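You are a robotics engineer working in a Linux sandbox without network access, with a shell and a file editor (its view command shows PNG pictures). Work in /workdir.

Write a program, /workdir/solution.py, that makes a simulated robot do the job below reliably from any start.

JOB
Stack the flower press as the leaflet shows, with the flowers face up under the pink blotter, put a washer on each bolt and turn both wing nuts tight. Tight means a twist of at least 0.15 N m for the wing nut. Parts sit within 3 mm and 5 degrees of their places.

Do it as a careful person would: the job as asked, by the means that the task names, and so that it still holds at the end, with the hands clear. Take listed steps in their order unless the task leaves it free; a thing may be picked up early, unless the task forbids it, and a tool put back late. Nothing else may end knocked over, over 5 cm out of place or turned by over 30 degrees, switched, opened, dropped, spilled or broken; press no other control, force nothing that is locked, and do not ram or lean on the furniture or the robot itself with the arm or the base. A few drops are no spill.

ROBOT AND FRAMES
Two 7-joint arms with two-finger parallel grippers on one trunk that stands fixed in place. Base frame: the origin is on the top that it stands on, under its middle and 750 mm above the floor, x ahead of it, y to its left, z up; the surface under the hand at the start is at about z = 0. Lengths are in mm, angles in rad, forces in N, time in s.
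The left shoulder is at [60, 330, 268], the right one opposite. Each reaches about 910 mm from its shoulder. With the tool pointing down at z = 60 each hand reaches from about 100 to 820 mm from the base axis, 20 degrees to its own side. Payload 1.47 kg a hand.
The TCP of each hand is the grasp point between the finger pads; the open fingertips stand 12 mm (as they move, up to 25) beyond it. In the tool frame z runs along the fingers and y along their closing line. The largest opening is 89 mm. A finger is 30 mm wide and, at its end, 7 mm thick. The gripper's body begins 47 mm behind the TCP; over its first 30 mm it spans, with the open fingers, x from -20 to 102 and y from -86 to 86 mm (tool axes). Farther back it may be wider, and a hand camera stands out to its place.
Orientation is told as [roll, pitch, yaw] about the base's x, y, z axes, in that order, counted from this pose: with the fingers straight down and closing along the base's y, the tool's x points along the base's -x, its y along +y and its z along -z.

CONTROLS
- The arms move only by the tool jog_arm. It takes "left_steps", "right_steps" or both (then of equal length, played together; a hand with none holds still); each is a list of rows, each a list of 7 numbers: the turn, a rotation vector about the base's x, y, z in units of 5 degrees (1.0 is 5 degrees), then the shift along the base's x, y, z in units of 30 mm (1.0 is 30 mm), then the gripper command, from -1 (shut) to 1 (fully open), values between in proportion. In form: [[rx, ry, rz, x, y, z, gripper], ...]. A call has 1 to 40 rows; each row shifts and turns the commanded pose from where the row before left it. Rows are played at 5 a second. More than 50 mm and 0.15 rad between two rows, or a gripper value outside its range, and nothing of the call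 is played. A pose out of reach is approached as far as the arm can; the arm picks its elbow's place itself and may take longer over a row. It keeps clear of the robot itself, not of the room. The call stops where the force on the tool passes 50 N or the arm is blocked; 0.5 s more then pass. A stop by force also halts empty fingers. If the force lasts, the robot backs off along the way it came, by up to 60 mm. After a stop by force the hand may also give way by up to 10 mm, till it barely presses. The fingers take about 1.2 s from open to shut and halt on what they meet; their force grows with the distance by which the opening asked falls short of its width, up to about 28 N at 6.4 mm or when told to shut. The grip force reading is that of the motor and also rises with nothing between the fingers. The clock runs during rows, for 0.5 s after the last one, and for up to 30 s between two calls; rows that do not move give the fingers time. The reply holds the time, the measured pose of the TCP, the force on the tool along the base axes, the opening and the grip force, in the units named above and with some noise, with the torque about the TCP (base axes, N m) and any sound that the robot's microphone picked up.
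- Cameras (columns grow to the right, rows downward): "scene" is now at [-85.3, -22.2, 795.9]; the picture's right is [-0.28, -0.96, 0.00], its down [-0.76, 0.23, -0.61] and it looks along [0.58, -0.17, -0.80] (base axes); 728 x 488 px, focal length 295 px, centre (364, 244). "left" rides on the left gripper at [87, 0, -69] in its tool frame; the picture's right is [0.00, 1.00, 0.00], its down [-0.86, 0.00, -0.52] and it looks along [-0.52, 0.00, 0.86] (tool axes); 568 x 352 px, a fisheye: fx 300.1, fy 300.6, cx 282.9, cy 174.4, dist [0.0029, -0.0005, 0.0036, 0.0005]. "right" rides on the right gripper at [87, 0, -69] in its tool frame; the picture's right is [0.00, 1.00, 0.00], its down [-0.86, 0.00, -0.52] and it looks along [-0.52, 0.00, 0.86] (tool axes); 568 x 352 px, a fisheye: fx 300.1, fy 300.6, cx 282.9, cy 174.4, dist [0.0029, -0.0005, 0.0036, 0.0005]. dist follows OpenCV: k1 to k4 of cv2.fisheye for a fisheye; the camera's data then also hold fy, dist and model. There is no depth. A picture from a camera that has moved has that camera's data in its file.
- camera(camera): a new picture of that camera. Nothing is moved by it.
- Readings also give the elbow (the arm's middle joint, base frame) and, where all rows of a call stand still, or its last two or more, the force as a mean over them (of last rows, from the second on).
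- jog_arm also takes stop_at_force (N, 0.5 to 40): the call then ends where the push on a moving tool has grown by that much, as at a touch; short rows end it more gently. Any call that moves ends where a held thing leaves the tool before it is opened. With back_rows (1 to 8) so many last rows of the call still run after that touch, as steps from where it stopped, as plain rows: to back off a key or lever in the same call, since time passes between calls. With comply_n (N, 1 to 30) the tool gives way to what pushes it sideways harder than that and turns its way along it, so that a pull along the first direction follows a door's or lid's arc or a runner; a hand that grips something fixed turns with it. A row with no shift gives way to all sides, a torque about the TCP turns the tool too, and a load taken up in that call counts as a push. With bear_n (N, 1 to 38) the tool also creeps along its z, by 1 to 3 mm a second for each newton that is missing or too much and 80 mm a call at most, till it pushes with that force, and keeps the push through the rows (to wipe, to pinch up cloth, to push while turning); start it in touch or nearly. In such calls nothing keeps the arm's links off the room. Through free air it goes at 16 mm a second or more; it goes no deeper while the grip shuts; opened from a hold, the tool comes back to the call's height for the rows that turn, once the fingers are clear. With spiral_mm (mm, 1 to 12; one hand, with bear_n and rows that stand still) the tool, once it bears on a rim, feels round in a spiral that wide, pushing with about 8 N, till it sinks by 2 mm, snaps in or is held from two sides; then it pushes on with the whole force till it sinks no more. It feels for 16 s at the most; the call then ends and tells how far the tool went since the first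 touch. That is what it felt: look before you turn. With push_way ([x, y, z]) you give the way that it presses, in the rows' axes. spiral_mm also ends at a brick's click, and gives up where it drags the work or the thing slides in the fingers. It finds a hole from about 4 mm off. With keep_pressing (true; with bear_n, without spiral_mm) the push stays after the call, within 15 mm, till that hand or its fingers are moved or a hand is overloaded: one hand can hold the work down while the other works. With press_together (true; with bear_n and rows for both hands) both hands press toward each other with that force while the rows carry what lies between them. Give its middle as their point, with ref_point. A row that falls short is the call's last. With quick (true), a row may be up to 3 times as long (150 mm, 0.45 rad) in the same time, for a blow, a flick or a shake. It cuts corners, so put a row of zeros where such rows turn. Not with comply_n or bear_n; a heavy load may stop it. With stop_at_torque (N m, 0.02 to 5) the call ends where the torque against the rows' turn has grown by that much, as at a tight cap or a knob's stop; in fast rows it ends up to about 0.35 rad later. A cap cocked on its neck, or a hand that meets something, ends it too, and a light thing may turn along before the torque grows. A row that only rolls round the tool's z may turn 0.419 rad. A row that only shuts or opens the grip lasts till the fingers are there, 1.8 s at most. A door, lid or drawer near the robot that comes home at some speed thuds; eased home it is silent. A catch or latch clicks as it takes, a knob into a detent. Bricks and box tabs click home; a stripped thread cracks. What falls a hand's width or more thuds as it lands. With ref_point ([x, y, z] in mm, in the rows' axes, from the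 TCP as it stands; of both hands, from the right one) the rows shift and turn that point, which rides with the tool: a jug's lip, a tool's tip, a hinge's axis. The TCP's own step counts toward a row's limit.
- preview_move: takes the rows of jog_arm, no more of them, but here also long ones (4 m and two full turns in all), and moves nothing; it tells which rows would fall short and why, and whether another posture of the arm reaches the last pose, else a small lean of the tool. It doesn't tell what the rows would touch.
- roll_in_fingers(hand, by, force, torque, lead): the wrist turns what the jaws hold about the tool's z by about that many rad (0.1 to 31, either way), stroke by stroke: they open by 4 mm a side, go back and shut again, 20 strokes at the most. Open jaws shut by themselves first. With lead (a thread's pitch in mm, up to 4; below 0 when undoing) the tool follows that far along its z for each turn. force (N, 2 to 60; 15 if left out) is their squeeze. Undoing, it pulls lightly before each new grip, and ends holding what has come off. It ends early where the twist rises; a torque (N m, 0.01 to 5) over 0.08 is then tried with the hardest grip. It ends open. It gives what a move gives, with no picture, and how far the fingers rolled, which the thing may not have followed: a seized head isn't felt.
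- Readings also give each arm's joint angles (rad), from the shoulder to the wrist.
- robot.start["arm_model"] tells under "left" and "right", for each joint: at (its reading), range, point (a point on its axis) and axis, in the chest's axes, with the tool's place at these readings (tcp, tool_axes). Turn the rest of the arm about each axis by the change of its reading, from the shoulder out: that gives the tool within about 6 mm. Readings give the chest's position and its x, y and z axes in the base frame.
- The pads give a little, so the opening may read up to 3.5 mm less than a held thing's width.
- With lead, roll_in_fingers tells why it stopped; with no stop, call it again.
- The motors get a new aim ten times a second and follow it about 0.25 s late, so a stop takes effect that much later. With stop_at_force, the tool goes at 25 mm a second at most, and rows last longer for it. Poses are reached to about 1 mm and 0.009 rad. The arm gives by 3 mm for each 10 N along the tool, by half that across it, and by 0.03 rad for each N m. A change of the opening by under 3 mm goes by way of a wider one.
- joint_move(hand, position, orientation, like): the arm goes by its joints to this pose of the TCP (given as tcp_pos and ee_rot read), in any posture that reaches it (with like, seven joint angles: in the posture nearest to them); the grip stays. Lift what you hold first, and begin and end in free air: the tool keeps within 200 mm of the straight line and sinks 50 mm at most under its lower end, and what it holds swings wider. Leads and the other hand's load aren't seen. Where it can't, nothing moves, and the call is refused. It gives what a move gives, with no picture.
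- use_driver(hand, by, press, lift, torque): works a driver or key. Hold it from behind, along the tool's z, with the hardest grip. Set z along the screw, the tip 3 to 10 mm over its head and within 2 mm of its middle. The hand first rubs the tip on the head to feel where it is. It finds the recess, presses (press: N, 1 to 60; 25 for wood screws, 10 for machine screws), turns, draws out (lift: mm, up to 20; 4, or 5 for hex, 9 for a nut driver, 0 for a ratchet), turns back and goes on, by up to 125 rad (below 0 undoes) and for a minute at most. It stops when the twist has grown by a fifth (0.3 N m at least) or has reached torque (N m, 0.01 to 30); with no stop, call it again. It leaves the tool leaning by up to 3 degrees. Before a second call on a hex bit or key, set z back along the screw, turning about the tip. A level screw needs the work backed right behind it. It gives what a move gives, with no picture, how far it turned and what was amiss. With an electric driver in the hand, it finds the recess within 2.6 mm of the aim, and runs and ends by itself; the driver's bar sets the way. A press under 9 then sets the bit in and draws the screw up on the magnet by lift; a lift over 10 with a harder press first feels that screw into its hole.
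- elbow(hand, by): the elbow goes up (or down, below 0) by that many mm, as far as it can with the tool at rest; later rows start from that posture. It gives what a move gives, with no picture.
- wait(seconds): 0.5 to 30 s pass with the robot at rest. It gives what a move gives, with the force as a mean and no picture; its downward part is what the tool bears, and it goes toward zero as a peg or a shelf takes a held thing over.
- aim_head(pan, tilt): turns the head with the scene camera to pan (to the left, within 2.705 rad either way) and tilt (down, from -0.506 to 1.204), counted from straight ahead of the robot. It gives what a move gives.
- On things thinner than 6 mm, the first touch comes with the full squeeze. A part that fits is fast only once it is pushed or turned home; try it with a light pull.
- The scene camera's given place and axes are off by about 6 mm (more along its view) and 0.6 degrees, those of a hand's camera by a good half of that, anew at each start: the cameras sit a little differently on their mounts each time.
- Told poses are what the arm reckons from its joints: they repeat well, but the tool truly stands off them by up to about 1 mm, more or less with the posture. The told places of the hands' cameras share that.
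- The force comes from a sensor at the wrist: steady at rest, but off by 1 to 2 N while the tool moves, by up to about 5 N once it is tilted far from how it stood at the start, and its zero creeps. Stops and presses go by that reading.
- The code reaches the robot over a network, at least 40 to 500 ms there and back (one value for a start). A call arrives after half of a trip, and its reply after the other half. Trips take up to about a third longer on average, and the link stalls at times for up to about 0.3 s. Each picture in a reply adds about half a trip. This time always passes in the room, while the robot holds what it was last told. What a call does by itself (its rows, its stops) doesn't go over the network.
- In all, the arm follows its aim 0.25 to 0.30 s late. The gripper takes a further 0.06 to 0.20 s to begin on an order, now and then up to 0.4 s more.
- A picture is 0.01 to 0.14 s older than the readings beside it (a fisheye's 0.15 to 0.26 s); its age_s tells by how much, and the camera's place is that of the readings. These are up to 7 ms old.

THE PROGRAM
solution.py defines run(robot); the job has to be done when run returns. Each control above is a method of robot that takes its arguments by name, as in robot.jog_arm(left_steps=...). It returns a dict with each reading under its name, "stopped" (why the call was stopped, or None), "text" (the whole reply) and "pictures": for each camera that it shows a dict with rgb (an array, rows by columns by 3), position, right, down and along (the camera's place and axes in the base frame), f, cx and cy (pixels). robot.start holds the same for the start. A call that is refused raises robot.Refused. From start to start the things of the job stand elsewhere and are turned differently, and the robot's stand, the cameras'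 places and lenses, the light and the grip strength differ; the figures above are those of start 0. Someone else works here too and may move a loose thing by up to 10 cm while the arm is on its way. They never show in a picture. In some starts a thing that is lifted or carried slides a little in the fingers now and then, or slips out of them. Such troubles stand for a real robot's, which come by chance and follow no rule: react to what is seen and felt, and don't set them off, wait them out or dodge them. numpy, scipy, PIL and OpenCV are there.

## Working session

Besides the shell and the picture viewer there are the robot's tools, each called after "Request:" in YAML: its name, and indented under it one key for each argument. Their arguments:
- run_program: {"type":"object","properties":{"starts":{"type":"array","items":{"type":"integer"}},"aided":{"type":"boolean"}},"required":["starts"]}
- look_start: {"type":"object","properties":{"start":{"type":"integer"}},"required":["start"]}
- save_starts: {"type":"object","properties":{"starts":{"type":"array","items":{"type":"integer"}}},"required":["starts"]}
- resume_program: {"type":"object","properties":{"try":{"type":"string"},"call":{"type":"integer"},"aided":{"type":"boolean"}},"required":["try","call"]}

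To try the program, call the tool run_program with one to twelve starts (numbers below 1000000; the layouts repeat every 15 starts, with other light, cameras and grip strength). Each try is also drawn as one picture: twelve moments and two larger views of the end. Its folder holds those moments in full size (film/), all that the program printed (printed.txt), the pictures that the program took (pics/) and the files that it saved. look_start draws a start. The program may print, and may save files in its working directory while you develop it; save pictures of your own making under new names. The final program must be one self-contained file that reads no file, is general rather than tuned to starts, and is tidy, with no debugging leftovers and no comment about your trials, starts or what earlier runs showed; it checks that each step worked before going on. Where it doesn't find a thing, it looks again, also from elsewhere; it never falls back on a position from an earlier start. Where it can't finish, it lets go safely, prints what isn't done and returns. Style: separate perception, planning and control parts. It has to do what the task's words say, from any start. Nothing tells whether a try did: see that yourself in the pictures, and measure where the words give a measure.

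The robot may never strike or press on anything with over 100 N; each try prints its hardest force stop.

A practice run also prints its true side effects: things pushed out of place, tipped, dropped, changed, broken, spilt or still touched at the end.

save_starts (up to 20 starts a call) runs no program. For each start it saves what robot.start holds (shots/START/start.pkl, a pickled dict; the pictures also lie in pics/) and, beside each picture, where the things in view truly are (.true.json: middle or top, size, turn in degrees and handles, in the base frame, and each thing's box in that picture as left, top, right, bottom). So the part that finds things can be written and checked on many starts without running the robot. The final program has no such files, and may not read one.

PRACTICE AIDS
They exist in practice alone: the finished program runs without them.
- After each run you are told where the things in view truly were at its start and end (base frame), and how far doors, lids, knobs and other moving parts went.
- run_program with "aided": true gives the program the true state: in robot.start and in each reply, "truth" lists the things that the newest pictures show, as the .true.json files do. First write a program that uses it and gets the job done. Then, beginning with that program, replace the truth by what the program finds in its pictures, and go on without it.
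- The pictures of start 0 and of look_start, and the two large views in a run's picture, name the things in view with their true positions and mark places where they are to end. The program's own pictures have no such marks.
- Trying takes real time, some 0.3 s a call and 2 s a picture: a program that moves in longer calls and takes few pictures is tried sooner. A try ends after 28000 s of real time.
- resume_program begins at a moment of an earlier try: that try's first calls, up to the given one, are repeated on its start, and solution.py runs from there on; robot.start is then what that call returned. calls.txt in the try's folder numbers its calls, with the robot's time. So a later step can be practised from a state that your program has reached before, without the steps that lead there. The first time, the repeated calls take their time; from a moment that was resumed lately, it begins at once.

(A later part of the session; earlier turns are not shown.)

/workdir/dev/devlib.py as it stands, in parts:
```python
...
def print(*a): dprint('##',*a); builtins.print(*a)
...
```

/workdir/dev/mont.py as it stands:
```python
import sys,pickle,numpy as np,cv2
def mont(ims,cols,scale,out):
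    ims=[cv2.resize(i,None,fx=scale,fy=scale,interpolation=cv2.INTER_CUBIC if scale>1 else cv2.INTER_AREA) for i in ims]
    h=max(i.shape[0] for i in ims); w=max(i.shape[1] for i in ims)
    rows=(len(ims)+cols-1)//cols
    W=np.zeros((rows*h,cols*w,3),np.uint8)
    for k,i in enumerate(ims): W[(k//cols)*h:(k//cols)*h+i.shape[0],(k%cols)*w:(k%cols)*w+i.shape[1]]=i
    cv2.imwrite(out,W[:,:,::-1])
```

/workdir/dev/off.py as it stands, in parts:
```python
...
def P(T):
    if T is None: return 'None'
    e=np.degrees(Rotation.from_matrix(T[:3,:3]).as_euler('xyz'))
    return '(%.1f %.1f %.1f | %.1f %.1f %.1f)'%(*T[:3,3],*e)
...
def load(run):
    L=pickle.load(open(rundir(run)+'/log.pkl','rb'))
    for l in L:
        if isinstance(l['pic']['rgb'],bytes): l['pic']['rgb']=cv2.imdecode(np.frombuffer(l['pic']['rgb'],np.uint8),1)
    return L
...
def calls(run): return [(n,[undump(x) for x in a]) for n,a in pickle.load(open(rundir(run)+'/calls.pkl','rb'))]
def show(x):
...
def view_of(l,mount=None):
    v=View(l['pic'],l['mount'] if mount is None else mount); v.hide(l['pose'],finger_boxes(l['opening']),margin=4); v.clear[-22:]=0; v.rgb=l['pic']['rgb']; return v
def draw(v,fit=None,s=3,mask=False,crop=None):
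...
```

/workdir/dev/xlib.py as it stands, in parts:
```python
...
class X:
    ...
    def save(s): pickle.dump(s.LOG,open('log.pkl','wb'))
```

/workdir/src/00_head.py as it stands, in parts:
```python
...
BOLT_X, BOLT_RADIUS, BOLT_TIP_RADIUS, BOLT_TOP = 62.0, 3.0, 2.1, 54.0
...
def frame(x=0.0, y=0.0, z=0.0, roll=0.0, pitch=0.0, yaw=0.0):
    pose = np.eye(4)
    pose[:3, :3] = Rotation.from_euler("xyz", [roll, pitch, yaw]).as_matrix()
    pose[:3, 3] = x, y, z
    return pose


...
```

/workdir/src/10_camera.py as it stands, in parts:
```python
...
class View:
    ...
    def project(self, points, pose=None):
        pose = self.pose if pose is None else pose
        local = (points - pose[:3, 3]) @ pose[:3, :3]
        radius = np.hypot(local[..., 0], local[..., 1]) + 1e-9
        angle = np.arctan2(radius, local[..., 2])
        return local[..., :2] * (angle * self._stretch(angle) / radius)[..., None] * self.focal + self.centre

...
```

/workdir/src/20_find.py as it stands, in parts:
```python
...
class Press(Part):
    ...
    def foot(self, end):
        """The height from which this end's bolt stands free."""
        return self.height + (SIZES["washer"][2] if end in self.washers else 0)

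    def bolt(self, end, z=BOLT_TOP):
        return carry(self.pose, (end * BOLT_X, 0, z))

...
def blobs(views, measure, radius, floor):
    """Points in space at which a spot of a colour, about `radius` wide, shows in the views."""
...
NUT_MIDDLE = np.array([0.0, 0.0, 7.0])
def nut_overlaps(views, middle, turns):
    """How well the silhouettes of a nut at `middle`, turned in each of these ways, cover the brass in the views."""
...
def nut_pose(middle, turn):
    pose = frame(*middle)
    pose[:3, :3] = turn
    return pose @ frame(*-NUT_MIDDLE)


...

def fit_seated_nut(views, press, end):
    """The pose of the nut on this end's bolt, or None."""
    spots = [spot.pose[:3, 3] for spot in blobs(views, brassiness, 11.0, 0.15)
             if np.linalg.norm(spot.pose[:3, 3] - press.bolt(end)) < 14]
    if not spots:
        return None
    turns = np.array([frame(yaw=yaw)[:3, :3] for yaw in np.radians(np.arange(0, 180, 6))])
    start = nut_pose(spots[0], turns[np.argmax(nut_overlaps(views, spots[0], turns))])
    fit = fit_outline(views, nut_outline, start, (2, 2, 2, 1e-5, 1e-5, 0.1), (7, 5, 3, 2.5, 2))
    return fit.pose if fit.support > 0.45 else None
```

```bash
cd /workdir; ls runs | tail -8; sed -i "s/extra=\[l for l in r\['text'\].split('\\\\n') if not l.startswith((/extra=[l[:120] for l in r['text'].split('\\\\n') if 'joints allow' not in l and not l.startswith((/" dev/devlib.py; grep -n "extra=" dev/devlib.py; awk '/===== tightening the left/,0' runs/015_start1/out.txt | sed "s/\['[^]]*joints allow[^]]*\]//" | cut -c1-210 | head -150
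```

```text
014_start11
014_start12
014_start13
014_start14
014_start8
014_start9
015_start1
015_start3
31:        extra=[l[:120] for l in r['text'].split('\n') if 'joints allow' not in l and not l.startswith(('left_','right_','time_s','chest','head','stopped'))]
===== tightening the left nut t 647.6 real 584
   . 651 l n13 (400.2 340.0 300.2 | 0.0 0.0 179.7) w0.0/0.0 F[0.2, -0.4, 0.6] Tz-0.01 J1 -10 ['travel', 'park']   ["left joints allow a turn about the tool's z of: [4.363, -4.363]"]
   . 657 r n16 (426.3 10.3 138.9 | 0.0 0.1 179.9) w0.0/0.0 F[0.0, -0.3, -0.2] Tz-0.02 J1 41 ['travel', 'close_views']   ["right joints allow a turn about the tool's z of: [2.269, -3.84]"]
   pic 125 right ['close_views', 'see_press']
   . 659 r n7 (426.6 110.6 138.4 | 0.0 0.1 -180.0) w0.0/0.0 F[-0.2, -0.3, -0.4] Tz-0.01 J1 48 ['travel', 'close_views']   ["right joints allow a turn about the tool's z of: [2.269, -4.538]"]
   pic 126 right ['close_views', 'see_press']
 > read_press #104 PRESS (435.2 60.2 8.6 | 0.1 0.2 89.0) L5 w[-1, 1] n[-1, 1] s0.89 cpu 0.0
   . 664 r n16 (433.7 -12.1 159.2 | -0.2 0.1 -91.1) w69.5/70.0 F[-0.1, -0.2, -0.2] Tz-0.01 J1 30 ['travel', 'hold_press']   ["right joints allow a turn about the tool's z of: [3.84, -2.269]"]
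   . 667 r n13 (433.8 -12.2 65.7 | 0.0 59.8 -91.0) w69.5/70.0 F[0.4, 0.9, 0.0] Tz0.05 J1 15 ['hold_press', 'tighten']   ["right joints allow a turn about the tool's z of: [5.585, -0.349]"]
   . 670 r n8 (433.7 -12.2 36.0 | 0.0 59.8 -91.0) w69.5/70.0 F[0.2, 0.9, -0.1] Tz0.03 J1 15 ['advance', 'hold_press'] {'stop_at_force': 6.0}  ["right joints allow a turn about the tool's z of: [5.76, -0.349]"]
   . 671 r n2 (433.6 -12.1 36.0 | 0.0 59.8 -91.0) w52.1/49.0 F[-0.1, 1.0, 0.2] Tz-0.02 J1 15 ['set_opening', 'hold_press']   ["right joints allow a turn about the tool's z of: [5.76, -0.349]"]
   . 674 l n12 (416.3 161.5 112.6 | 0.1 -0.1 -179.9) w0.0/0.0 F[0.1, -0.4, 0.8] Tz-0.01 J1 34 ['travel', 'close_views']   ["left joints allow a turn about the tool's z of: [3.491, -2.618]"]
   pic 127 left ['close_views', 'see_nut']
   . 676 l n7 (415.9 81.2 112.7 | 0.1 -0.1 -180.0) w0.0/0.0 F[0.1, -0.3, 0.6] Tz-0.02 J1 38 ['travel', 'close_views']   ["left joints allow a turn about the tool's z of: [3.665, -2.443]"]
   pic 128 left ['close_views', 'see_nut']
 > fit_seated_nut #105 (433.9 120.8 52.6 | -0.0 0.0 117.6) cpu 0.1
   . 680 l n12 (434.0 119.7 108.0 | -0.1 0.3 117.7) w41.6/42.0 F[0.0, -0.4, 0.9] Tz-0.02 J1 33 ['travel', 'turn_tight']   ["left joints allow a turn about the tool's z of: [2.443, -3.665]"]
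   . 682 l n7 (433.5 120.3 79.4 | -0.1 0.2 117.8) w41.6/42.0 F[0.3, -0.4, 0.8] Tz-0.01 J1 33 ['advance', 'turn_tight'] {'stop_at_force': 5.0}  ["left joints allow a turn about the tool's z of: [2.443, -3.665]"]
   . 683 l n1 (433.7 120.2 79.6 | -0.1 0.3 117.7) w41.6/42.0 F[0.1, -0.3, 0.7] Tz-0.01 J1 33 ['settle', 'turn_tight']   ["left joints allow a turn about the tool's z of: [2.443, -3.665]"]
   . 684 l n1 (434.4 121.1 78.5 | -0.1 0.3 117.2) w41.6/42.0 F[0.1, -0.4, 0.8] Tz-0.02 J1 32 ['settle', 'turn_tight']   ["left joints allow a turn about the tool's z of: [2.443, -3.665]"]
   . 685 l n1 (433.5 120.7 78.5 | -0.1 0.3 117.7) w41.6/42.0 F[0.0, -0.5, 0.9] Tz-0.01 J1 33 ['settle', 'turn_tight']   ["left joints allow a turn about the tool's z of: [2.443, -3.665]"]
   . 688 l n2 (433.8 121.2 78.5 | -0.2 0.2 117.8) w14.1/13.5 F[1.1, 1.3, 1.0] Tz0.00 J1 33 ['set_opening', 'turn_tight']   ["left joints allow a turn about the tool's z of: [2.443, -3.665]"]
   . 690 l n10 (434.4 120.5 78.1 | -0.2 0.2 60.8) w14.1/13.5 F[0.0, -0.1, 0.8] Tz0.01 J1 28 ['turn_about', 'turn_tight'] {'stop_at_torque': 0.12}  ["left joints allow a turn about the tool's z of: [1.396, -4.71
   . 693 l n2 (434.5 120.5 78.1 | -0.2 0.2 60.9) w42.0/42.0 F[0.0, -0.2, 0.8] Tz-0.01 J1 28 ['set_opening', 'turn_tight']   ["left joints allow a turn about the tool's z of: [1.396, -4.712]"]
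   . 698 l n24 (434.6 120.3 78.0 | 0.0 0.0 -109.0) w42.0/42.0 F[0.0, -0.4, 0.6] Tz-0.02 J1 45 ['turn_tight', 'tighten']   ["left joints allow a turn about the tool's z of: [4.712, -1.396]"]
   . 701 l n2 (434.4 120.4 78.1 | 0.0 -0.1 -109.2) w14.1/13.5 F[0.2, -0.4, 0.8] Tz-0.01 J1 45 ['set_opening', 'turn_tight']   ["left joints allow a turn about the tool's z of: [4.712, -1.396]"]
   . 708 l n34 (434.3 120.0 78.8 | -0.3 0.0 61.0) w14.5/13.5 F[-0.2, -0.3, 0.9] Tz0.01 J1 28 ['turn_about', 'turn_tight'] {'stop_at_torque': 0.12}  ["left joints allow a turn about the tool's z of: [1.396, -4.7
   . 711 l n2 (434.3 120.1 78.7 | -0.3 0.0 60.6) w42.0/42.0 F[0.1, -0.5, 0.7] Tz-0.03 J1 28 ['set_opening', 'turn_tight']   ["left joints allow a turn about the tool's z of: [1.396, -4.712]"]
   . 716 l n24 (434.7 120.6 78.5 | -0.2 -0.1 -109.1) w42.0/42.0 F[-0.1, -0.5, 0.8] Tz-0.02 J1 46 ['turn_tight', 'tighten']   ["left joints allow a turn about the tool's z of: [4.712, -1.396]"]
   . 719 l n2 (434.6 120.4 78.4 | -0.2 -0.1 -109.3) w13.2/13.5 F[0.1, -0.2, 0.8] Tz-0.02 J1 46 ['set_opening', 'turn_tight']   ["left joints allow a turn about the tool's z of: [4.712, -1.396]"]
   . 726 l n34 (434.3 120.0 78.4 | 0.1 -0.1 60.8) w13.7/13.5 F[0.3, -0.2, 0.9] Tz0.00 J1 30 ['turn_about', 'turn_tight'] {'stop_at_torque': 0.12}  ["left joints allow a turn about the tool's z of: [1.396, -4.71
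   . 729 l n2 (434.4 120.0 78.4 | 0.1 -0.1 60.9) w42.4/42.0 F[0.1, -0.3, 0.8] Tz-0.01 J1 30 ['set_opening', 'turn_tight']   ["left joints allow a turn about the tool's z of: [1.396, -4.712]"]
   . 735 l n24 (434.1 119.9 78.5 | -0.1 -0.1 -109.0) w42.4/42.0 F[0.2, -0.3, 0.8] Tz-0.02 J1 40 ['turn_tight', 'tighten']   ["left joints allow a turn about the tool's z of: [4.712, -1.396]"]
   . 738 l n2 (434.3 120.0 78.6 | -0.1 -0.1 -109.1) w13.2/13.5 F[0.2, -0.3, 0.8] Tz-0.01 J1 40 ['set_opening', 'turn_tight']   ["left joints allow a turn about the tool's z of: [4.712, -1.396]"]
   . 745 l n34 (434.2 120.1 78.7 | 0.1 -0.0 60.9) w13.7/13.5 F[0.0, -0.3, 1.0] Tz0.00 J1 32 ['turn_about', 'turn_tight'] {'stop_at_torque': 0.12}  ["left joints allow a turn about the tool's z of: [1.396, -4.71
   . 748 l n2 (434.2 120.1 78.7 | 0.1 0.0 61.1) w41.6/42.0 F[0.2, -0.4, 0.8] Tz-0.02 J1 32 ['set_opening', 'turn_tight']   ["left joints allow a turn about the tool's z of: [1.396, -4.712]"]
   . 753 l n24 (434.2 119.7 78.7 | -0.1 0.1 -109.1) w41.6/42.0 F[0.0, -0.5, 0.7] Tz-0.02 J1 42 ['turn_tight', 'tighten']   ["left joints allow a turn about the tool's z of: [4.712, -1.396]"]
   . 756 l n2 (434.4 120.2 78.7 | -0.1 0.1 -109.3) w13.7/13.5 F[0.1, -0.5, 0.8] Tz-0.01 J1 42 ['set_opening', 'turn_tight']   ["left joints allow a turn about the tool's z of: [4.712, -1.396]"]
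   . 764 l n34 (434.1 120.0 78.3 | -0.1 0.0 61.0) w14.1/13.5 F[0.1, 0.0, 0.9] Tz0.00 J1 26 ['turn_about', 'turn_tight'] {'stop_at_torque': 0.12}  ["left joints allow a turn about the tool's z of: [1.396, -4.712
   . 766 l n2 (434.2 120.0 78.2 | -0.1 0.0 60.9) w42.0/42.0 F[0.2, -0.6, 0.8] Tz-0.01 J1 26 ['set_opening', 'turn_tight']   ["left joints allow a turn about the tool's z of: [1.396, -4.712]"]
   . 772 l n24 (434.0 120.5 79.0 | -0.2 0.0 -109.0) w42.0/42.0 F[0.2, -0.3, 1.3] Tz-0.01 J1 43 ['turn_tight', 'tighten']   ["left joints allow a turn about the tool's z of: [4.712, -1.396]"]
   . 774 l n2 (434.1 120.7 78.4 | -0.3 0.0 -109.1) w13.7/13.5 F[0.2, -0.4, 0.9] Tz-0.02 J1 43 ['set_opening', 'turn_tight']   ["left joints allow a turn about the tool's z of: [4.712, -1.396]"]
   . 782 l n34 (433.9 120.4 78.6 | -0.2 -0.1 60.8) w14.1/13.5 F[0.6, -1.1, 0.8] Tz0.00 J1 27 ['turn_about', 'turn_tight'] {'stop_at_torque': 0.12}  ["left joints allow a turn about the tool's z of: [1.396, -4.7
   . 785 l n2 (434.0 120.3 78.6 | -0.2 -0.1 60.9) w42.0/42.0 F[0.3, -0.6, 0.9] Tz-0.01 J1 27 ['set_opening', 'turn_tight']   ["left joints allow a turn about the tool's z of: [1.396, -4.712]"]
   . 790 l n24 (434.5 120.5 78.5 | -0.3 0.1 -108.9) w42.0/42.0 F[0.0, -0.5, 0.8] Tz-0.02 J1 44 ['turn_tight', 'tighten']   ["left joints allow a turn about the tool's z of: [4.712, -1.396]"]
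   . 793 l n2 (434.5 120.5 78.4 | -0.3 0.1 -109.0) w12.8/13.5 F[0.2, -0.6, 1.0] Tz-0.01 J1 44 ['set_opening', 'turn_tight']   ["left joints allow a turn about the tool's z of: [4.712, -1.396]"]
   . 800 l n34 (433.7 120.0 78.4 | 0.0 0.0 60.8) w13.2/13.5 F[0.3, 0.0, 0.9] Tz0.01 J1 28 ['turn_about', 'turn_tight'] {'stop_at_torque': 0.12}  ["left joints allow a turn about the tool's z of: [1.396, -4.712]
   . 803 l n2 (433.7 120.0 78.4 | 0.0 0.0 61.0) w42.4/42.0 F[0.4, -0.3, 0.9] Tz-0.01 J1 28 ['set_opening', 'turn_tight']   ["left joints allow a turn about the tool's z of: [1.396, -4.712]"]
   . 809 l n24 (434.0 120.1 78.5 | 0.1 -0.1 -108.9) w42.4/42.0 F[0.2, -0.3, 0.8] Tz-0.01 J1 44 ['turn_tight', 'tighten']   ["left joints allow a turn about the tool's z of: [4.712, -1.396]"]
   . 812 l n2 (433.9 120.0 78.6 | 0.1 -0.1 -109.0) w13.2/13.5 F[0.2, -0.2, 0.9] Tz-0.01 J1 44 ['set_opening', 'turn_tight']   ["left joints allow a turn about the tool's z of: [4.712, -1.396]"]
   . 819 l n34 (433.8 120.0 78.7 | -0.0 -0.1 60.7) w13.7/13.5 F[0.3, -0.2, 0.6] Tz0.01 J1 28 ['turn_about', 'turn_tight'] {'stop_at_torque': 0.12}  ["left joints allow a turn about the tool's z of: [1.396, -4.7
   . 822 l n2 (433.8 120.0 78.7 | -0.0 -0.1 60.9) w41.6/42.0 F[0.1, -0.3, 0.9] Tz-0.01 J1 28 ['set_opening', 'turn_tight']   ["left joints allow a turn about the tool's z of: [1.396, -4.712]"]
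   . 827 l n24 (433.7 119.9 78.2 | -0.1 0.0 -108.9) w41.6/42.0 F[0.1, -0.5, 0.9] Tz-0.01 J1 45 ['turn_tight', 'tighten']   ["left joints allow a turn about the tool's z of: [4.712, -1.396]"]
   . 830 l n2 (433.7 119.9 78.2 | -0.1 0.0 -109.1) w13.7/13.5 F[0.3, -0.4, 0.9] Tz-0.02 J1 45 ['set_opening', 'turn_tight']   ["left joints allow a turn about the tool's z of: [4.712, -1.396]"]
   . 838 l n34 (433.8 120.0 78.5 | -0.3 0.1 60.9) w14.1/13.5 F[0.0, -0.3, 0.9] Tz0.00 J1 28 ['turn_about', 'turn_tight'] {'stop_at_torque': 0.12}  ["left joints allow a turn about the tool's z of: [1.396, -4.71
   . 840 l n2 (433.9 120.0 78.4 | -0.3 0.1 61.0) w41.6/42.0 F[0.2, -0.4, 0.9] Tz-0.01 J1 28 ['set_opening', 'turn_tight']   ["left joints allow a turn about the tool's z of: [1.396, -4.712]"]
   . 846 l n24 (433.9 120.2 78.2 | -0.1 -0.1 -108.9) w41.6/42.0 F[-0.2, -0.3, 0.8] Tz-0.01 J1 45 ['turn_tight', 'tighten']   ["left joints allow a turn about the tool's z of: [4.712, -1.396]"]
   . 848 l n2 (433.8 120.0 78.2 | -0.1 -0.1 -109.1) w13.7/13.5 F[0.0, -0.6, 0.7] Tz-0.02 J1 45 ['set_opening', 'turn_tight']   ["left joints allow a turn about the tool's z of: [4.712, -1.396]"]
   . 856 l n34 (434.1 120.3 78.9 | -0.0 0.2 61.0) w14.1/13.5 F[0.0, -0.7, 0.9] Tz0.00 J1 29 ['turn_about', 'turn_tight'] {'stop_at_torque': 0.12}  ["left joints allow a turn about the tool's z of: [1.396, -4.71
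   . 859 l n2 (434.1 120.3 78.9 | -0.0 0.2 61.1) w42.0/42.0 F[0.1, -0.5, 0.9] Tz-0.01 J1 29 ['set_opening', 'turn_tight']   ["left joints allow a turn about the tool's z of: [1.396, -4.712]"]
   . 864 l n24 (434.2 120.4 78.3 | 0.0 0.1 -108.8) w42.0/42.0 F[0.2, -0.5, 0.6] Tz-0.01 J1 39 ['turn_tight', 'tighten']   ["left joints allow a turn about the tool's z of: [4.712, -1.396]"]
   . 867 l n2 (434.1 120.2 78.3 | 0.0 0.0 -109.0) w13.2/13.5 F[0.3, -0.5, 0.7] Tz-0.02 J1 39 ['set_opening', 'turn_tight']   ["left joints allow a turn about the tool's z of: [4.712, -1.396]"]
   . 874 l n34 (434.0 120.0 78.9 | 0.0 0.1 60.9) w13.2/13.5 F[0.4, 0.0, 0.8] Tz0.01 J1 29 ['turn_about', 'turn_tight'] {'stop_at_torque': 0.12}  ["left joints allow a turn about the tool's z of: [1.396, -4.712]
   . 877 l n2 (434.0 120.0 78.9 | 0.0 0.1 61.0) w42.4/42.0 F[0.3, -0.5, 0.8] Tz-0.01 J1 29 ['set_opening', 'turn_tight']   ["left joints allow a turn about the tool's z of: [1.396, -4.712]"]
   . 883 l n24 (434.5 120.4 78.6 | -0.2 -0.1 -108.6) w42.4/42.0 F[0.2, -0.5, 0.8] Tz-0.02 J1 40 ['turn_tight', 'tighten']   ["left joints allow a turn about the tool's z of: [4.712, -1.396]"]
   . 885 l n2 (434.5 120.4 78.6 | -0.2 -0.1 -108.8) w13.2/13.5 F[0.2, -0.4, 0.7] Tz-0.03 J1 40 ['set_opening', 'turn_tight']   ["left joints allow a turn about the tool's z of: [4.712, -1.396]"]
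   . 893 l n34 (434.3 120.2 78.8 | -0.1 -0.0 61.0) w14.1/13.5 F[0.2, 0.0, 0.8] Tz0.02 J1 31 ['turn_about', 'turn_tight'] {'stop_at_torque': 0.12}  ["left joints allow a turn about the tool's z of: [1.396, -4.71
   . 895 l n2 (434.3 120.2 78.7 | -0.1 0.0 61.1) w42.0/42.0 F[0.2, -0.2, 0.7] Tz-0.02 J1 31 ['set_opening', 'turn_tight']   ["left joints allow a turn about the tool's z of: [1.396, -4.712]"]
   . 901 l n24 (434.4 120.3 78.8 | 0.1 -0.1 -108.9) w42.0/42.0 F[0.2, -0.5, 0.8] Tz-0.03 J1 41 ['turn_tight', 'tighten']   ["left joints allow a turn about the tool's z of: [4.712, -1.396]"]
   . 904 l n2 (434.4 120.2 78.8 | 0.1 -0.1 -109.0) w14.1/13.5 F[0.3, -0.5, 0.8] Tz-0.02 J1 41 ['set_opening', 'turn_tight']   ["left joints allow a turn about the tool's z of: [4.712, -1.396]"]
   . 913 l n34 (434.8 120.9 78.6 | -0.2 -0.2 61.0) w14.7/13.5 F[1.7, 2.9, 0.8] Tz0.06 J1 25 ['turn_about', 'turn_tight'] {'stop_at_torque': 0.12}  ["left joints allow a turn about the tool's z of: [1.396, -4.71
   . 915 l n1 (434.8 120.8 78.6 | 0.1 -0.1 58.7) w14.7/13.5 F[0.8, 2.5, 0.8] Tz0.06 J1 25 ['turn_about', 'wind_up']   ["left joints allow a turn about the tool's z of: [1.396, -4.712]"]
   . 917 l n1 (434.3 120.8 78.6 | -0.3 0.2 56.7) w14.7/13.5 F[1.5, 1.3, 1.0] Tz0.05 J1 25 ['turn_about', 'wind_up']   ["left joints allow a turn about the tool's z of: [1.396, -4.712]"]
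   . 919 l n1 (434.2 120.8 78.3 | -0.2 0.1 54.3) w15.1/13.5 F[0.9, 0.6, 0.8] Tz0.05 J1 25 ['turn_about', 'wind_up']   ["left joints allow a turn about the tool's z of: [1.396, -4.712]"]
   . 921 l n1 (434.5 120.7 78.5 | -0.1 0.0 52.0) w15.1/13.5 F[1.2, 0.5, 0.7] Tz0.05 J1 24 ['turn_about', 'wind_up']   ["left joints allow a turn about the tool's z of: [1.396, -4.887]"]
   . 923 l n1 (434.3 120.8 78.6 | -0.3 0.0 49.7) w14.7/13.5 F[1.6, 0.8, 0.7] Tz0.05 J1 24 ['turn_about', 'wind_up']   ["left joints allow a turn about the tool's z of: [1.222, -4.887]"]
   . 925 l n1 (434.3 120.7 78.3 | -0.3 -0.1 47.2) w14.7/13.5 F[1.0, 0.3, 0.8] Tz0.06 J1 24 ['turn_about', 'wind_up']   ["left joints allow a turn about the tool's z of: [1.222, -4.887]"]
   . 928 l n2 (434.4 120.7 78.3 | -0.1 0.1 47.3) w42.4/42.0 F[0.2, -0.4, 0.7] Tz-0.02 J1 24 ['set_opening', 'turn_tight']   ["left joints allow a turn about the tool's z of: [1.222, -4.887]"]
   . 934 l n24 (433.9 119.8 78.6 | 0.1 0.0 -122.6) w42.4/42.0 F[0.4, -0.5, 0.7] Tz-0.02 J1 35 ['turn_tight', 'tighten']   ["left joints allow a turn about the tool's z of: [4.538, -1.571]"]
   . 936 l n2 (433.9 119.8 78.6 | 0.1 0.0 -122.8) w13.7/13.5 F[0.4, -0.4, 0.8] Tz-0.02 J1 35 ['set_opening', 'turn_tight']   ["left joints allow a turn about the tool's z of: [4.538, -1.571]"]
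   . 938 l n31 (433.8 119.2 78.8 | 0.1 0.0 -137.6) w15.1/13.5 F[0.0, -1.5, 0.7] Tz0.06 J1 34 ['turn_about', 'turn_tight'] {'stop_at_torque': 0.12} stopped in row 5 (left hand): the torque grew by the amount ask
   . 940 l n1 (433.7 119.1 78.8 | 0.1 -0.1 -139.8) w16.0/13.5 F[-0.1, -1.0, 0.9] Tz0.13 J1 33 ['turn_about', 'wind_up']   ["left joints allow a turn about the tool's z of: [4.189, -1.92]"]
   . 942 l n1 (433.6 119.2 78.8 | 0.2 -0.1 -142.3) w17.2/13.5 F[0.3, -3.1, 0.6] Tz0.20 J1 33 ['turn_about', 'wind_up']   ["left joints allow a turn about the tool's z of: [4.189, -1.92]"]
   . 944 l n1 (433.5 119.2 78.8 | 0.1 -0.1 -144.4) w18.1/13.5 F[-0.3, -1.4, 1.2] Tz0.25 J1 33 ['turn_about', 'wind_up']   ["left joints allow a turn about the tool's z of: [4.189, -1.92]"]
   . 946 l n1 (433.7 119.1 78.9 | 0.1 -0.1 -146.5) w18.9/13.5 F[0.2, -1.4, 0.9] Tz0.31 J1 33 ['turn_about', 'wind_up']   ["left joints allow a turn about the tool's z of: [4.189, -1.92]"]
   . 948 l n1 (433.6 119.2 78.9 | 0.2 -0.1 -148.6) w19.5/13.5 F[0.5, -1.6, 0.9] Tz0.38 J1 33 ['turn_about', 'wind_up']   ["left joints allow a turn about the tool's z of: [4.189, -2.094]"]
   . 950 l n2 (433.7 119.2 78.8 | 0.2 -0.2 -149.2) w41.6/42.0 F[0.1, -0.5, 0.7] Tz-0.01 J1 33 ['set_opening', 'tighten']   ["left joints allow a turn about the tool's z of: [4.189, -2.094]"]
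   . 952 l n2 (433.9 120.4 109.0 | 0.2 -0.1 -149.2) w41.6/42.0 F[0.0, -0.4, 0.5] Tz-0.02 J1 32 ['lift', 'tighten']   ["left joints allow a turn about the tool's z of: [4.014, -1.92]"]
   . 955 l n8 (416.7 82.7 112.3 | 0.1 -0.2 179.9) w0.0/0.0 F[0.1, -0.2, 0.7] Tz-0.01 J1 34 ['travel', 'close_views']   ["left joints allow a turn about the tool's z of: [3.665, -2.443]"]
   pic 129 left ['close_views', 'see_nut']
   . 957 l n7 (416.0 163.0 112.6 | 0.1 -0.2 179.9) w0.0/0.0 F[0.1, -0.5, 0.8] Tz-0.02 J1 29 ['travel', 'close_views']   ["left joints allow a turn about the tool's z of: [3.491, -2.618]"]
   pic 130 left ['close_views', 'see_nut']
 > fit_seated_nut #106 None cpu 0.2
## Trouble with tightening the left nut: the nut is not seen on its bolt.
   . 958 l n2 (416.7 163.3 130.5 | 0.1 -0.1 179.9) w0.0/0.0 F[0.2, -0.3, 0.6] Tz-0.02 J1 29 ['lift', 'let_go']   ["left joints allow a turn about the tool's z of: [3.491, -2.618]"]
   . 961 l n12 (400.5 340.9 299.8 | 0.1 -0.2 179.9) w0.0/0.0 F[-0.1, -0.4, 0.6] Tz-0.02 J1 19 ['travel', 'park']   ["left joints allow a turn about the tool's z of: [4.363, -4.363]"]
   . 964 r n2 (433.7 -12.3 36.0 | -0.1 59.8 -91.1) w63.6/64.1 F[0.5, 0.9, 0.2] Tz0.07 J1 17 ['set_opening', 'release']   ["right joints allow a turn about the tool's z of: [5.76, -0.349]"]
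   . 966 r n7 (433.3 -12.3 128.9 | -0.1 59.8 -91.2) w63.6/64.1 F[0.3, 0.9, 0.1] Tz0.04 J1 17 ['lift', 'let_go']   ["right joints allow a turn about the tool's z of: [5.411, -0.524]"]
   . 971 r n23 (399.2 -340.8 298.4 | 0.0 0.0 179.9) w63.6/64.1 F[0.1, -0.3, -0.1] Tz-0.02 J1 -31 ['travel', 'park']   ["right joints allow a turn about the tool's z of: [4.363, -3.142]"]
   . 976 l n13 (426.7 110.4 139.4 | -0.1 0.2 -180.0) w0.0/0.0 F[-0.1, -0.3, 0.8] Tz-0.02 J1 36 ['travel', 'close_views']   ["left joints allow a turn about the tool's z of: [3.491, -2.443]"]
   pic 131 left ['close_views', 'see_press']
   . 979 l n7 (427.0 10.8 139.5 | -0.1 0.1 179.9) w0.0/0.0 F[0.0, -0.3, 0.7] Tz-0.02 J1 41 ['travel', 'close_views']   ["left joints allow a turn about the tool's z of: [3.84, -2.443]"]
   pic 132 left ['close_views', 'see_press']
 > read_press #107 PRESS (435.6 60.9 8.5 | -0.1 -0.1 88.4) L5 w[-1, 1] n[-1, 1] s0.94 cpu 0.0
   . 982 l n15 (399.6 340.9 299.5 | -0.1 0.2 -180.0) w0.0/0.0 F[0.0, -0.5, 0.6] Tz-0.01 J1 25 ['travel', 'park']   ["left joints allow a turn about the tool's z of: [4.363, -3.142]"]
   . 985 r n5 (434.7 -270.3 233.7 | -0.2 21.7 179.9) w0.0/0.0 F[0.1, -0.2, 0.4] Tz-0.02 J1 23 ['views_from_above', 'survey']   ["right joints allow a turn about the tool's z of: [3.665, -4.014]"]
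   pic 133 right ['views_from_above', 'survey']
   . 987 r n8 (434.7 -70.1 233.3 | -0.2 21.7 179.9) w0.0/0.0 F[-0.1, -0.2, 0.5] Tz-0.02 J1 29 ['views_from_above', 'survey']   ["right joints allow a turn about the tool's z of: [2.269, -4.014]"]
   pic 134 right ['views_from_above', 'survey']
   . 992 l n5 (435.2 270.3 233.3 | 0.2 21.9 -179.7) w0.0/0.0 F[-0.3, -0.6, 1.0] Tz0.00 J1 23 ['views_from_above', 'survey']   ["left joints allow a turn about the tool's z of: [4.014, -3.665]"]
   pic 135 left ['views_from_above', 'survey']
   . 994 l n8 (435.5 70.2 233.9 | 0.2 21.9 -179.7) w0.0/0.0 F[-0.1, -0.5, 0.9] Tz-0.02 J1 29 ['views_from_above', 'survey']   ["left joints allow a turn about the tool's z of: [4.014, -2.269]"]
   pic 136 left ['views_from_above', 'survey']
 > read_scene #108 mat (449.6 59.9 -0.0 | -0.0 -0.0 -0.0) leaf (272.6 0.0 0.0 | -0.0 -27.0 4.0)
      PRESS (435.3 58.3 9.5 | 0.4 -3.5 87.6) L5 w[-1, 1] n[-1, 1] s0.94
      washer (208.7 -582.8 -4.1 | 31.1 0.2 0.1) s0.92 cpu 5.6
   . 1005 r n15 (427.3 7.7 140.2 | -0.2 -0.2 -179.7) w0.0/0.0 F[0.1, -0.1, 0.0] Tz-0.01 J1 40 ['travel', 'close_views']   ["right joints allow a turn about the tool's z of: [2.443, -3.84]"]
   pic 137 right ['close_views', 'see_press']
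   . 1008 r n7 (427.2 107.4 140.1 | -0.2 -0.2 -179.7) w0.0/0.0 F[0.2, -0.2, -0.2] Tz-0.02 J1 48 ['travel', 'close_views']   ["right joints allow a turn about the tool's z of: [2.793, -4.538]"]
   pic 138 right ['close_views', 'see_press']
 > read_press #109 PRESS (435.8 60.1 8.8 | 0.1 0.2 88.6) L5 w[-1, 1] n[-1, 1] s0.86 cpu 0.0
   . 1013 r n16 (434.6 -13.1 161.2 | -0.1 0.1 -91.4) w69.5/70.0 F[0.0, 0.0, 0.0] Tz-0.02 J1 30 ['travel', 'hold_press']   ["right joints allow a turn about the tool's z of: [3.84, -2.269]"]
   . 1016 r n13 (434.2 -12.5 67.7 | 0.0 59.5 -91.1) w69.5/70.0 F[0.5, 0.9, 0.1] Tz0.07 J1 16 ['hold_press', 'tighten']   ["right joints allow a turn about the tool's z of: [5.585, -0.349]"]
   . 1018 r n8 (435.3 -12.3 38.0 | 0.0 59.5 -91.1) w69.5/70.0 F[0.6, 1.0, 0.3] Tz0.08 J1 16 ['advance', 'hold_press'] {'stop_at_force': 6.0}  ["right joints allow a turn about the tool's z of: [5.76, -0.349]"]
   . 1019 r n1 (433.6 -12.6 36.7 | -0.1 59.5 -91.6) w69.5/70.0 F[0.4, 0.9, 0.2] Tz0.05 J1 16 ['settle', 'hold_press']   ["right joints allow a turn about the tool's z of: [5.76, -0.349]"]
   . 1020 r n1 (434.8 -11.1 36.9 | 0.0 59.5 -91.5) w69.5/70.0 F[0.5, 0.8, 0.1] Tz0.07 J1 16 ['settle', 'hold_press']   ["right joints allow a turn about the tool's z of: [5.76, -0.349]"]
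   . 1021 r n2 (434.6 -11.2 36.8 | 0.1 59.5 -91.5) w52.1/49.0 F[0.0, 0.9, 0.1] Tz0.08 J1 16 ['set_opening', 'hold_press']   ["right joints allow a turn about the tool's z of: [5.76, -0.349]"]
   . 1024 l n12 (417.7 162.1 111.6 | -0.1 -0.3 179.6) w0.0/0.0 F[-0.1, -0.4, 1.0] Tz-0.01 J1 34 ['travel', 'close_views']   ["left joints allow a turn about the tool's z of: [3.491, -2.618]"]
   pic 139 left ['close_views', 'see_nut']
   . 1027 l n7 (417.5 81.5 112.4 | 0.0 -0.3 179.6) w0.0/0.0 F[0.1, -0.4, 0.9] Tz-0.01 J1 39 ['travel', 'close_views']   ["left joints allow a turn about the tool's z of: [3.665, -2.443]"]
   pic 140 left ['close_views', 'see_nut']
 > fit_seated_nut #110 None cpu 0.2
## Trouble with tightening the left nut: the nut is not seen on its bolt.
   . 1028 l n2 (417.4 81.9 129.8 | 0.0 -0.3 179.6) w0.0/0.0 F[-0.2, -0.3, 1.0] Tz-0.02 J1 39 ['lift', 'let_go']   ["left joints allow a turn about the tool's z of: [3.665, -2.443]"]
   . 1031 l n13 (400.2 339.2 300.1 | -0.1 -0.3 179.6) w0.0/0.0 F[0.1, -0.5, 0.9] Tz-0.01 J1 25 ['travel', 'park']   ["left joints allow a turn about the tool's z of: [4.363, -3.142]"]
   . 1034 r n2 (434.9 -11.2 36.7 | 0.1 59.5 -91.5) w63.6/64.1 F[0.4, 1.2, 0.1] Tz0.06 J1 16 ['set_opening', 'release']   ["right joints allow a turn about the tool's z of: [5.76, -0.349]"]
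   . 1036 r n7 (434.0 -11.8 130.3 | 0.0 59.5 -91.5) w63.6/64.1 F[0.3, 1.0, 0.2] Tz0.04 J1 16 ['lift', 'let_go']   ["right joints allow a turn about the tool's z of: [5.411, -0.524]"]
   . 1041 r n23 (400.2 -340.5 299.6 | 0.0 -0.1 -179.7) w63.6/64.1 F[0.2, 0.0, -0.2] Tz-0.02 J1 -30 ['travel', 'park']   ["right joints allow a turn about the tool's z of: [4.363, -3.142]"]
   . 1046 l n13 (427.9 109.6 139.6 | 0.1 0.3 -180.0) w0.0/0.0 F[0.0, -0.2, 1.0] Tz-0.01 J1 36 ['travel', 'close_views']   ["left joints allow a turn about the tool's z of: [3.491, -2.443]"]
   pic 141 left ['close_views', 'see_press']
   . 1048 l n7 (427.9 9.4 139.9 | 0.1 0.3 179.9) w0.0/0.0 F[-0.1, -0.3, 0.7] Tz-0.03 J1 41 ['travel', 'close_views']   ["left joints allow a turn about the tool's z of: [3.84, -2.443]"]
   pic 142 left ['close_views', 'see_press']
 > read_press #111 PRESS (436.5 60.9 8.5 | -0.1 -0.0 88.9) L5 w[-1, 1] n[-1, 1] s0.90 cpu 0.0
   . 1052 l n15 (400.0 339.7 299.6 | 0.0 0.3 179.9) w0.0/0.0 F[-0.1, -0.4, 0.8] Tz-0.01 J1 25 ['travel', 'park']   ["left joints allow a turn about the tool's z of: [4.363, -3.142]"]
   . 1055 r n5 (435.3 -270.1 233.7 | 0.2 21.8 -179.7) w0.0/0.0 F[0.2, 0.2, 0.5] Tz-0.03 J1 23 ['views_from_above', 'survey']   ["right joints allow a turn about the tool's z of: [3.665, -4.014]"]
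   pic 143 right ['views_from_above', 'survey']
   . 1058 r n8 (435.4 -70.0 233.5 | 0.2 21.8 -179.7) w0.0/0.0 F[0.1, -0.1, 0.4] Tz-0.03 J1 29 ['views_from_above', 'survey']   ["right joints allow a turn about the tool's z of: [2.269, -4.014]"]
   pic 144 right ['views_from_above', 'survey']
   . 1061 l n5 (434.9 270.6 233.6 | -0.2 21.6 -180.0) w0.0/0.0 F[-0.5, -0.6, 1.1] Tz-0.02 J1 23 ['views_from_above', 'survey']   ["left joints allow a turn about the tool's z of: [4.014, -3.665]"]
   pic 145 left ['views_from_above', 'survey']
```

```bash
cd /workdir; cat > dev/t10.py <<'E'
exec(open('/workdir/dev/off.py').read())
from PIL import Image
ims=[]
for run,idx in (('015_start3',[101]),('015_start1',[105,106])):
    L=load(run); C=calls(run)
    for i in idx:
        n,a=C[i]; print(n,a[0],show(a[1]),a[2])
        vs=[view_of(L[k]) for k in a[0]]
        for v in vs:
            c=v.project(a[1].bolt(a[2]))
            ims.append(draw(v,None,3,True,(c[0],c[1],70)))
        print([ (P(s.pose),s.score) for s in blobs(vs,brassiness,11.0,0.15)], a[1].bolt(a[2]))
        print([(t['name'],t.get('middle')) for t in L[a[0][0]]['truth'] if 'nut' in t['name']])
Image.fromarray(np.vstack([np.hstack(ims[:3]),np.hstack(ims[3:6])])).save('pics/a.png')
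E
python dev/t10.py
```

```text
fit_seated_nut [134, 135] PRESS (441.2 -43.9 8.5 | -0.2 0.4 86.0) L5 w[-1, 1] n[-1, 1] s0.61 1
[('(438.1 18.1 48.0 | 0.0 0.0 0.0)', 0.3731432471814363), ('(439.1 -98.4 67.0 | 0.0 0.0 0.0)', 0.37238949633059293)] [445.4143928   18.27457631  62.05989255]
[('wing nut', None), ('wing nut', None)]
fit_seated_nut [127, 128] PRESS (435.2 60.2 8.6 | 0.1 0.2 89.0) L5 w[-1, 1] n[-1, 1] s0.89 1
[('(434.2 3.4 65.0 | 0.0 0.0 0.0)', 0.3703197514575461), ('(432.8 121.2 54.0 | 0.0 0.0 0.0)', 0.3544785565086033)] [436.34798417 122.33746217  62.34621353]
[('wing nut', None), ('wing nut', None)]
fit_seated_nut [129, 130] PRESS (435.2 60.2 8.6 | 0.1 0.2 89.0) L5 w[-1, 1] n[-1, 1] s0.89 1
[('(434.1 2.2 64.0 | 0.0 0.0 0.0)', 0.3646921597356382), ('(442.8 129.2 64.0 | 0.0 0.0 0.0)', 0.3131243720261947), ('(433.5 113.4 60.0 | 0.0 0.0 0.0)', 0.25809614696502686)] [436.34798417 122.33746217  62.34621353]
[('wing nut', None), ('wing nut', None)]
```

View /workdir/pics/a.png

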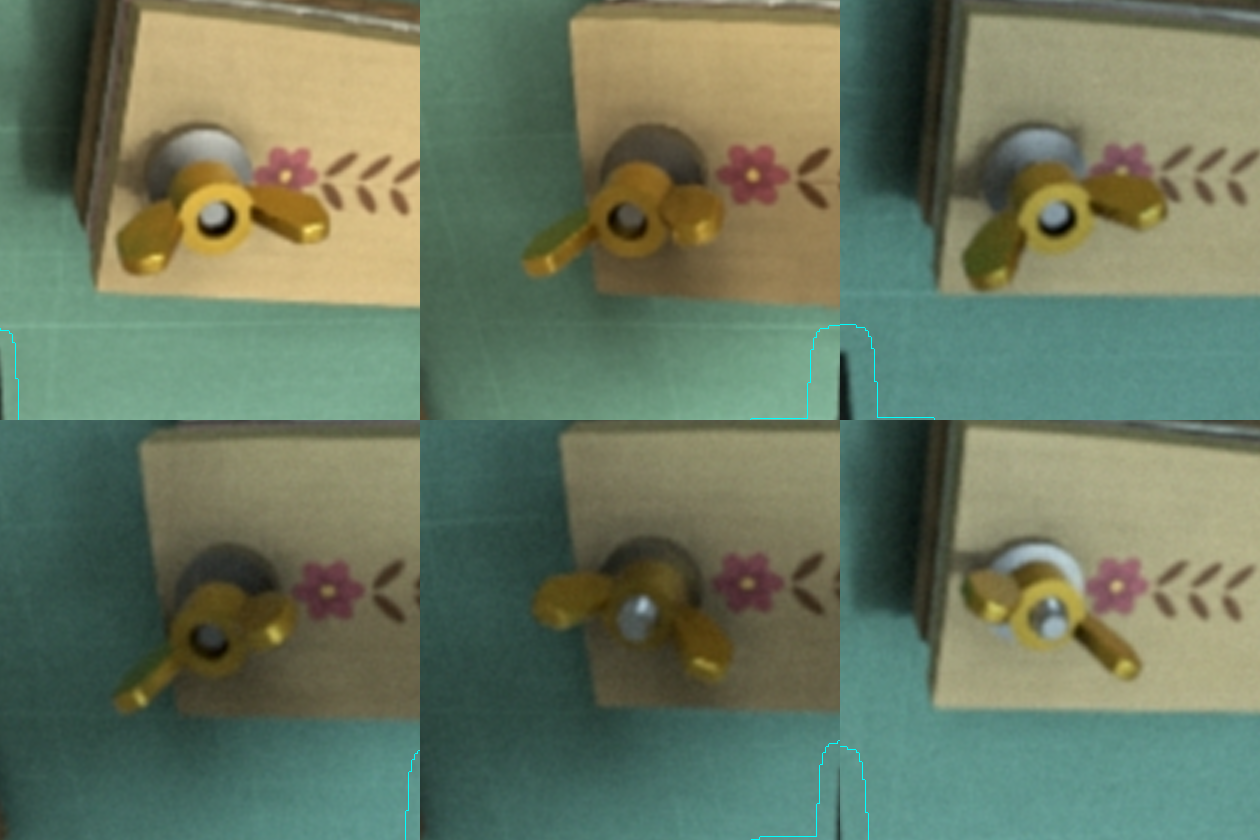

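```bash
cd /workdir; python - <<'E'
import re
s=open('src/20_find.py').read()
i=s.index('def fit_seated_nut')
s=s[:i]+'''def fit_seated_nut(views, press, end):
    """The pose of the nut on this end's bolt, or None."""
    turns = np.array([frame(yaw=yaw)[:3, :3] for yaw in np.radians(np.arange(0, 180, 6))])
    fits = []
    for z in np.linspace(press.foot(end), BOLT_TOP - 3, 4):
        middle = press.bolt(end, z + NUT_MIDDLE[2])
        start = nut_pose(middle, turns[np.argmax(nut_overlaps(views, middle, turns))])
        fits.append(fit_outline(views, nut_outline, start, (2, 2, 2, 1e-5, 1e-5, 0.1), (7, 5, 3, 2.5, 2)))
    fit = max(fits, key=lambda fit: fit.support)
    return fit.pose if fit.support > 0.45 else None
'''
open('src/20_find.py','w').write(s)
E
cat > dev/t10.py <<'E'
exec(open('/workdir/dev/off.py').read())
_f=fit_outline
def fit_outline(*a,**k):
    r=_f(*a,**k); print('    ',P(r.pose),'%.2f'%r.support); return r
for run in ('015_start3','015_start1'):
    L=load(run); C=calls(run)
    for i,(n,a) in enumerate(C):
        if n!='fit_seated_nut': continue
        vs=[view_of(L[k]) for k in a[0]]
        print(run,i,a[0],show(a[1]),a[2])
        print(P(fit_seated_nut(vs,a[1],a[2])))
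        print([{k:v for k,v in t.items() if k in('mid','middle','top','turn','turn_deg','position')} for t in L[a[0][0]]['truth'] if 'nut' in t['name']])
print([t for t in L[a[0][0]]['truth'] if 'nut' in t['name']])
E
python dev/t10.py
```

```text
015_start3 101 [134, 135] PRESS (441.2 -43.9 8.5 | -0.2 0.4 86.0) L5 w[-1, 1] n[-1, 1] s0.61 1
     (446.4 17.3 54.4 | 0.0 0.0 107.8) 0.41
     (445.4 18.3 56.6 | 0.0 -0.0 102.5) 0.97
     (445.4 18.3 56.6 | 0.0 -0.0 102.6) 0.97
     (445.4 18.3 56.6 | 0.0 -0.0 102.6) 0.97
(445.4 18.3 56.6 | 0.0 -0.0 102.5)
[{}, {}]
015_start3 105 [144, 145] PRESS (441.8 -43.8 8.4 | -0.3 0.1 85.9) L5 w[-1, 1] n[-1, 1] s0.94 1
     (445.7 17.0 53.3 | -0.0 -0.0 105.6) 0.38
     (444.9 18.2 55.8 | 0.0 0.0 102.1) 0.96
     (444.9 18.2 55.8 | 0.0 0.0 102.1) 0.96
     (444.9 18.2 55.8 | 0.0 0.0 102.0) 0.96
(444.9 18.2 55.8 | 0.0 0.0 102.1)
[{}, {}]
015_start3 109 [154, 155] PRESS (441.8 -43.7 8.4 | -0.3 0.1 85.7) L5 w[-1, 1] n[-1, 1] s0.88 1
     (445.9 17.1 53.6 | -0.0 -0.0 105.0) 0.40
     (445.0 18.3 55.8 | 0.0 0.0 101.8) 0.96
     (445.0 18.3 55.7 | 0.0 0.0 101.8) 0.96
     (445.0 18.3 55.8 | 0.0 0.0 101.8) 0.96
(445.0 18.3 55.8 | 0.0 0.0 101.8)
[{}, {}]
015_start3 113 [164, 165] PRESS (441.6 -43.9 8.3 | -0.2 0.1 85.5) L5 w[-1, 1] n[-1, 1] s0.92 1
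     (448.3 17.4 52.0 | 0.0 -0.0 118.8) 0.37
     (445.1 18.4 55.8 | 0.0 -0.0 102.2) 0.93
     (445.1 18.4 55.8 | -0.0 -0.0 102.1) 0.93
     (445.1 18.4 55.8 | 0.0 -0.0 102.2) 0.94
(445.1 18.4 55.8 | 0.0 -0.0 102.2)
[{}, {}]
015_start3 117 [174, 175] PRESS (441.4 -43.4 8.4 | -0.3 -0.2 85.4) L5 w[-1, 1] n[-1, 1] s0.92 1
     (445.3 18.4 56.3 | 0.0 0.0 101.7) 0.96
     (445.4 18.4 56.3 | 0.0 0.0 101.7) 0.96
     (445.4 18.4 56.3 | 0.0 0.0 101.7) 0.96
     (445.4 18.4 56.3 | 0.0 0.0 101.7) 0.96
(445.4 18.4 56.3 | 0.0 0.0 101.7)
[{}, {}]
015_start3 121 [184, 185] PRESS (441.9 -43.1 8.3 | -0.3 0.3 85.4) L5 w[-1, 1] n[-1, 1] s0.92 1
     (446.6 17.8 53.9 | -0.0 0.0 107.1) 0.35
     (445.8 18.7 56.2 | 0.0 -0.0 102.3) 0.94
     (445.8 18.7 56.3 | 0.0 -0.0 102.2) 0.93
     (445.8 18.7 56.2 | 0.0 -0.0 102.2) 0.96
(445.8 18.7 56.2 | 0.0 -0.0 102.2)
[{}, {}]
015_start3 125 [194, 195] PRESS (442.0 -43.1 8.3 | -0.2 0.1 85.3) L5 w[-1, 1] n[-1, 1] s0.91 1
     (447.1 17.2 55.2 | -0.0 0.0 105.2) 0.36
     (446.0 18.4 57.1 | 0.0 0.0 101.5) 0.95
     (446.0 18.4 57.0 | 0.0 0.0 101.4) 0.93
     (446.1 18.4 57.1 | 0.0 0.0 101.5) 0.94
(446.0 18.4 57.1 | 0.0 0.0 101.5)
[{}, {}]
015_start1 105 [127, 128] PRESS (435.2 60.2 8.6 | 0.1 0.2 89.0) L5 w[-1, 1] n[-1, 1] s0.89 1
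     (436.0 122.2 56.6 | 0.0 -0.0 127.5) 0.61
     (436.1 122.2 56.7 | 0.0 -0.0 115.9) 0.97
     (436.1 122.2 56.7 | 0.0 -0.0 115.9) 0.97
     (436.1 122.2 56.8 | 0.0 -0.0 115.9) 0.96
(436.1 122.2 56.7 | 0.0 -0.0 115.9)
[{}, {}]
015_start1 106 [129, 130] PRESS (435.2 60.2 8.6 | 0.1 0.2 89.0) L5 w[-1, 1] n[-1, 1] s0.89 1
     (437.1 121.9 50.5 | 0.0 0.0 66.8) 0.85
     (437.1 121.9 50.4 | 0.0 0.0 66.8) 0.82
     (436.4 121.9 54.9 | -0.0 -0.0 85.5) 0.26
     (438.2 122.0 65.1 | -0.0 -0.0 79.5) 0.21
(437.1 121.9 50.5 | 0.0 0.0 66.8)
[{}, {}]
015_start1 110 [139, 140] PRESS (435.8 60.1 8.8 | 0.1 0.2 88.6) L5 w[-1, 1] n[-1, 1] s0.86 1
     (436.8 121.8 50.2 | 0.0 0.0 67.5) 0.83
     (436.8 121.8 50.2 | 0.0 0.0 67.5) 0.82
     (436.8 121.8 50.2 | 0.0 -0.0 67.5) 0.84
     (437.9 122.9 63.1 | -0.0 0.0 79.8) 0.18
(436.8 121.8 50.2 | 0.0 -0.0 67.5)
[{}, {}]
015_start1 114 [149, 150] PRESS (436.6 60.2 8.7 | 0.2 0.2 89.1) L5 w[-1, 1] n[-1, 1] s0.83 1
     (437.4 122.0 49.9 | 0.0 0.0 67.8) 0.82
     (437.4 122.0 49.9 | 0.0 0.0 67.8) 0.82
     (437.4 122.0 49.9 | 0.0 0.0 67.8) 0.82
     (438.3 122.8 63.4 | 0.0 0.0 83.1) 0.18
(437.4 122.0 49.9 | 0.0 0.0 67.8)
[{}, {}]
015_start1 118 [159, 160] PRESS (437.1 60.2 8.5 | 0.1 0.3 89.2) L5 w[-1, 1] n[-1, 1] s0.85 1
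     (437.8 122.1 50.3 | 0.0 -0.0 68.2) 0.85
     (437.8 122.1 50.3 | 0.0 -0.0 68.2) 0.85
     (437.8 122.1 50.3 | 0.0 -0.0 68.2) 0.84
     (440.9 123.1 64.8 | 0.0 -0.0 75.4) 0.19
(437.8 122.1 50.3 | 0.0 -0.0 68.2)
[{}, {}]
015_start1 122 [169, 170] PRESS (437.3 60.3 8.4 | 0.2 0.4 89.2) L5 w[-1, 1] n[-1, 1] s0.89 1
     (438.0 122.0 50.2 | 0.0 0.0 68.4) 0.81
     (438.0 122.0 50.2 | 0.0 0.0 68.4) 0.83
     (438.0 122.0 50.2 | 0.0 0.0 68.4) 0.82
     (441.4 122.6 65.5 | 0.0 -0.0 74.6) 0.23
(438.0 122.0 50.2 | 0.0 0.0 68.4)
[{}, {}]
015_start1 126 [179, 180] PRESS (437.4 60.3 8.7 | 0.2 0.2 89.0) L5 w[-1, 1] n[-1, 1] s0.89 1
     (437.9 121.9 49.9 | 0.0 0.0 69.0) 0.84
     (437.9 121.9 49.9 | 0.0 0.0 69.0) 0.83
     (437.9 121.9 49.9 | 0.0 0.0 69.0) 0.84
     (441.4 122.5 65.3 | 0.0 -0.0 74.2) 0.22
(437.9 121.9 49.9 | 0.0 0.0 69.0)
[{}, {}]Traceback (most recent call last):
  File "/workdir/dev/t10.py", line 13, in <module>
    print([t for t in L[a[0][0]]['truth'] if 'nut' in t['name']])
                        ~~~~^^^
TypeError: 'NoneType' object is not subscriptable
```

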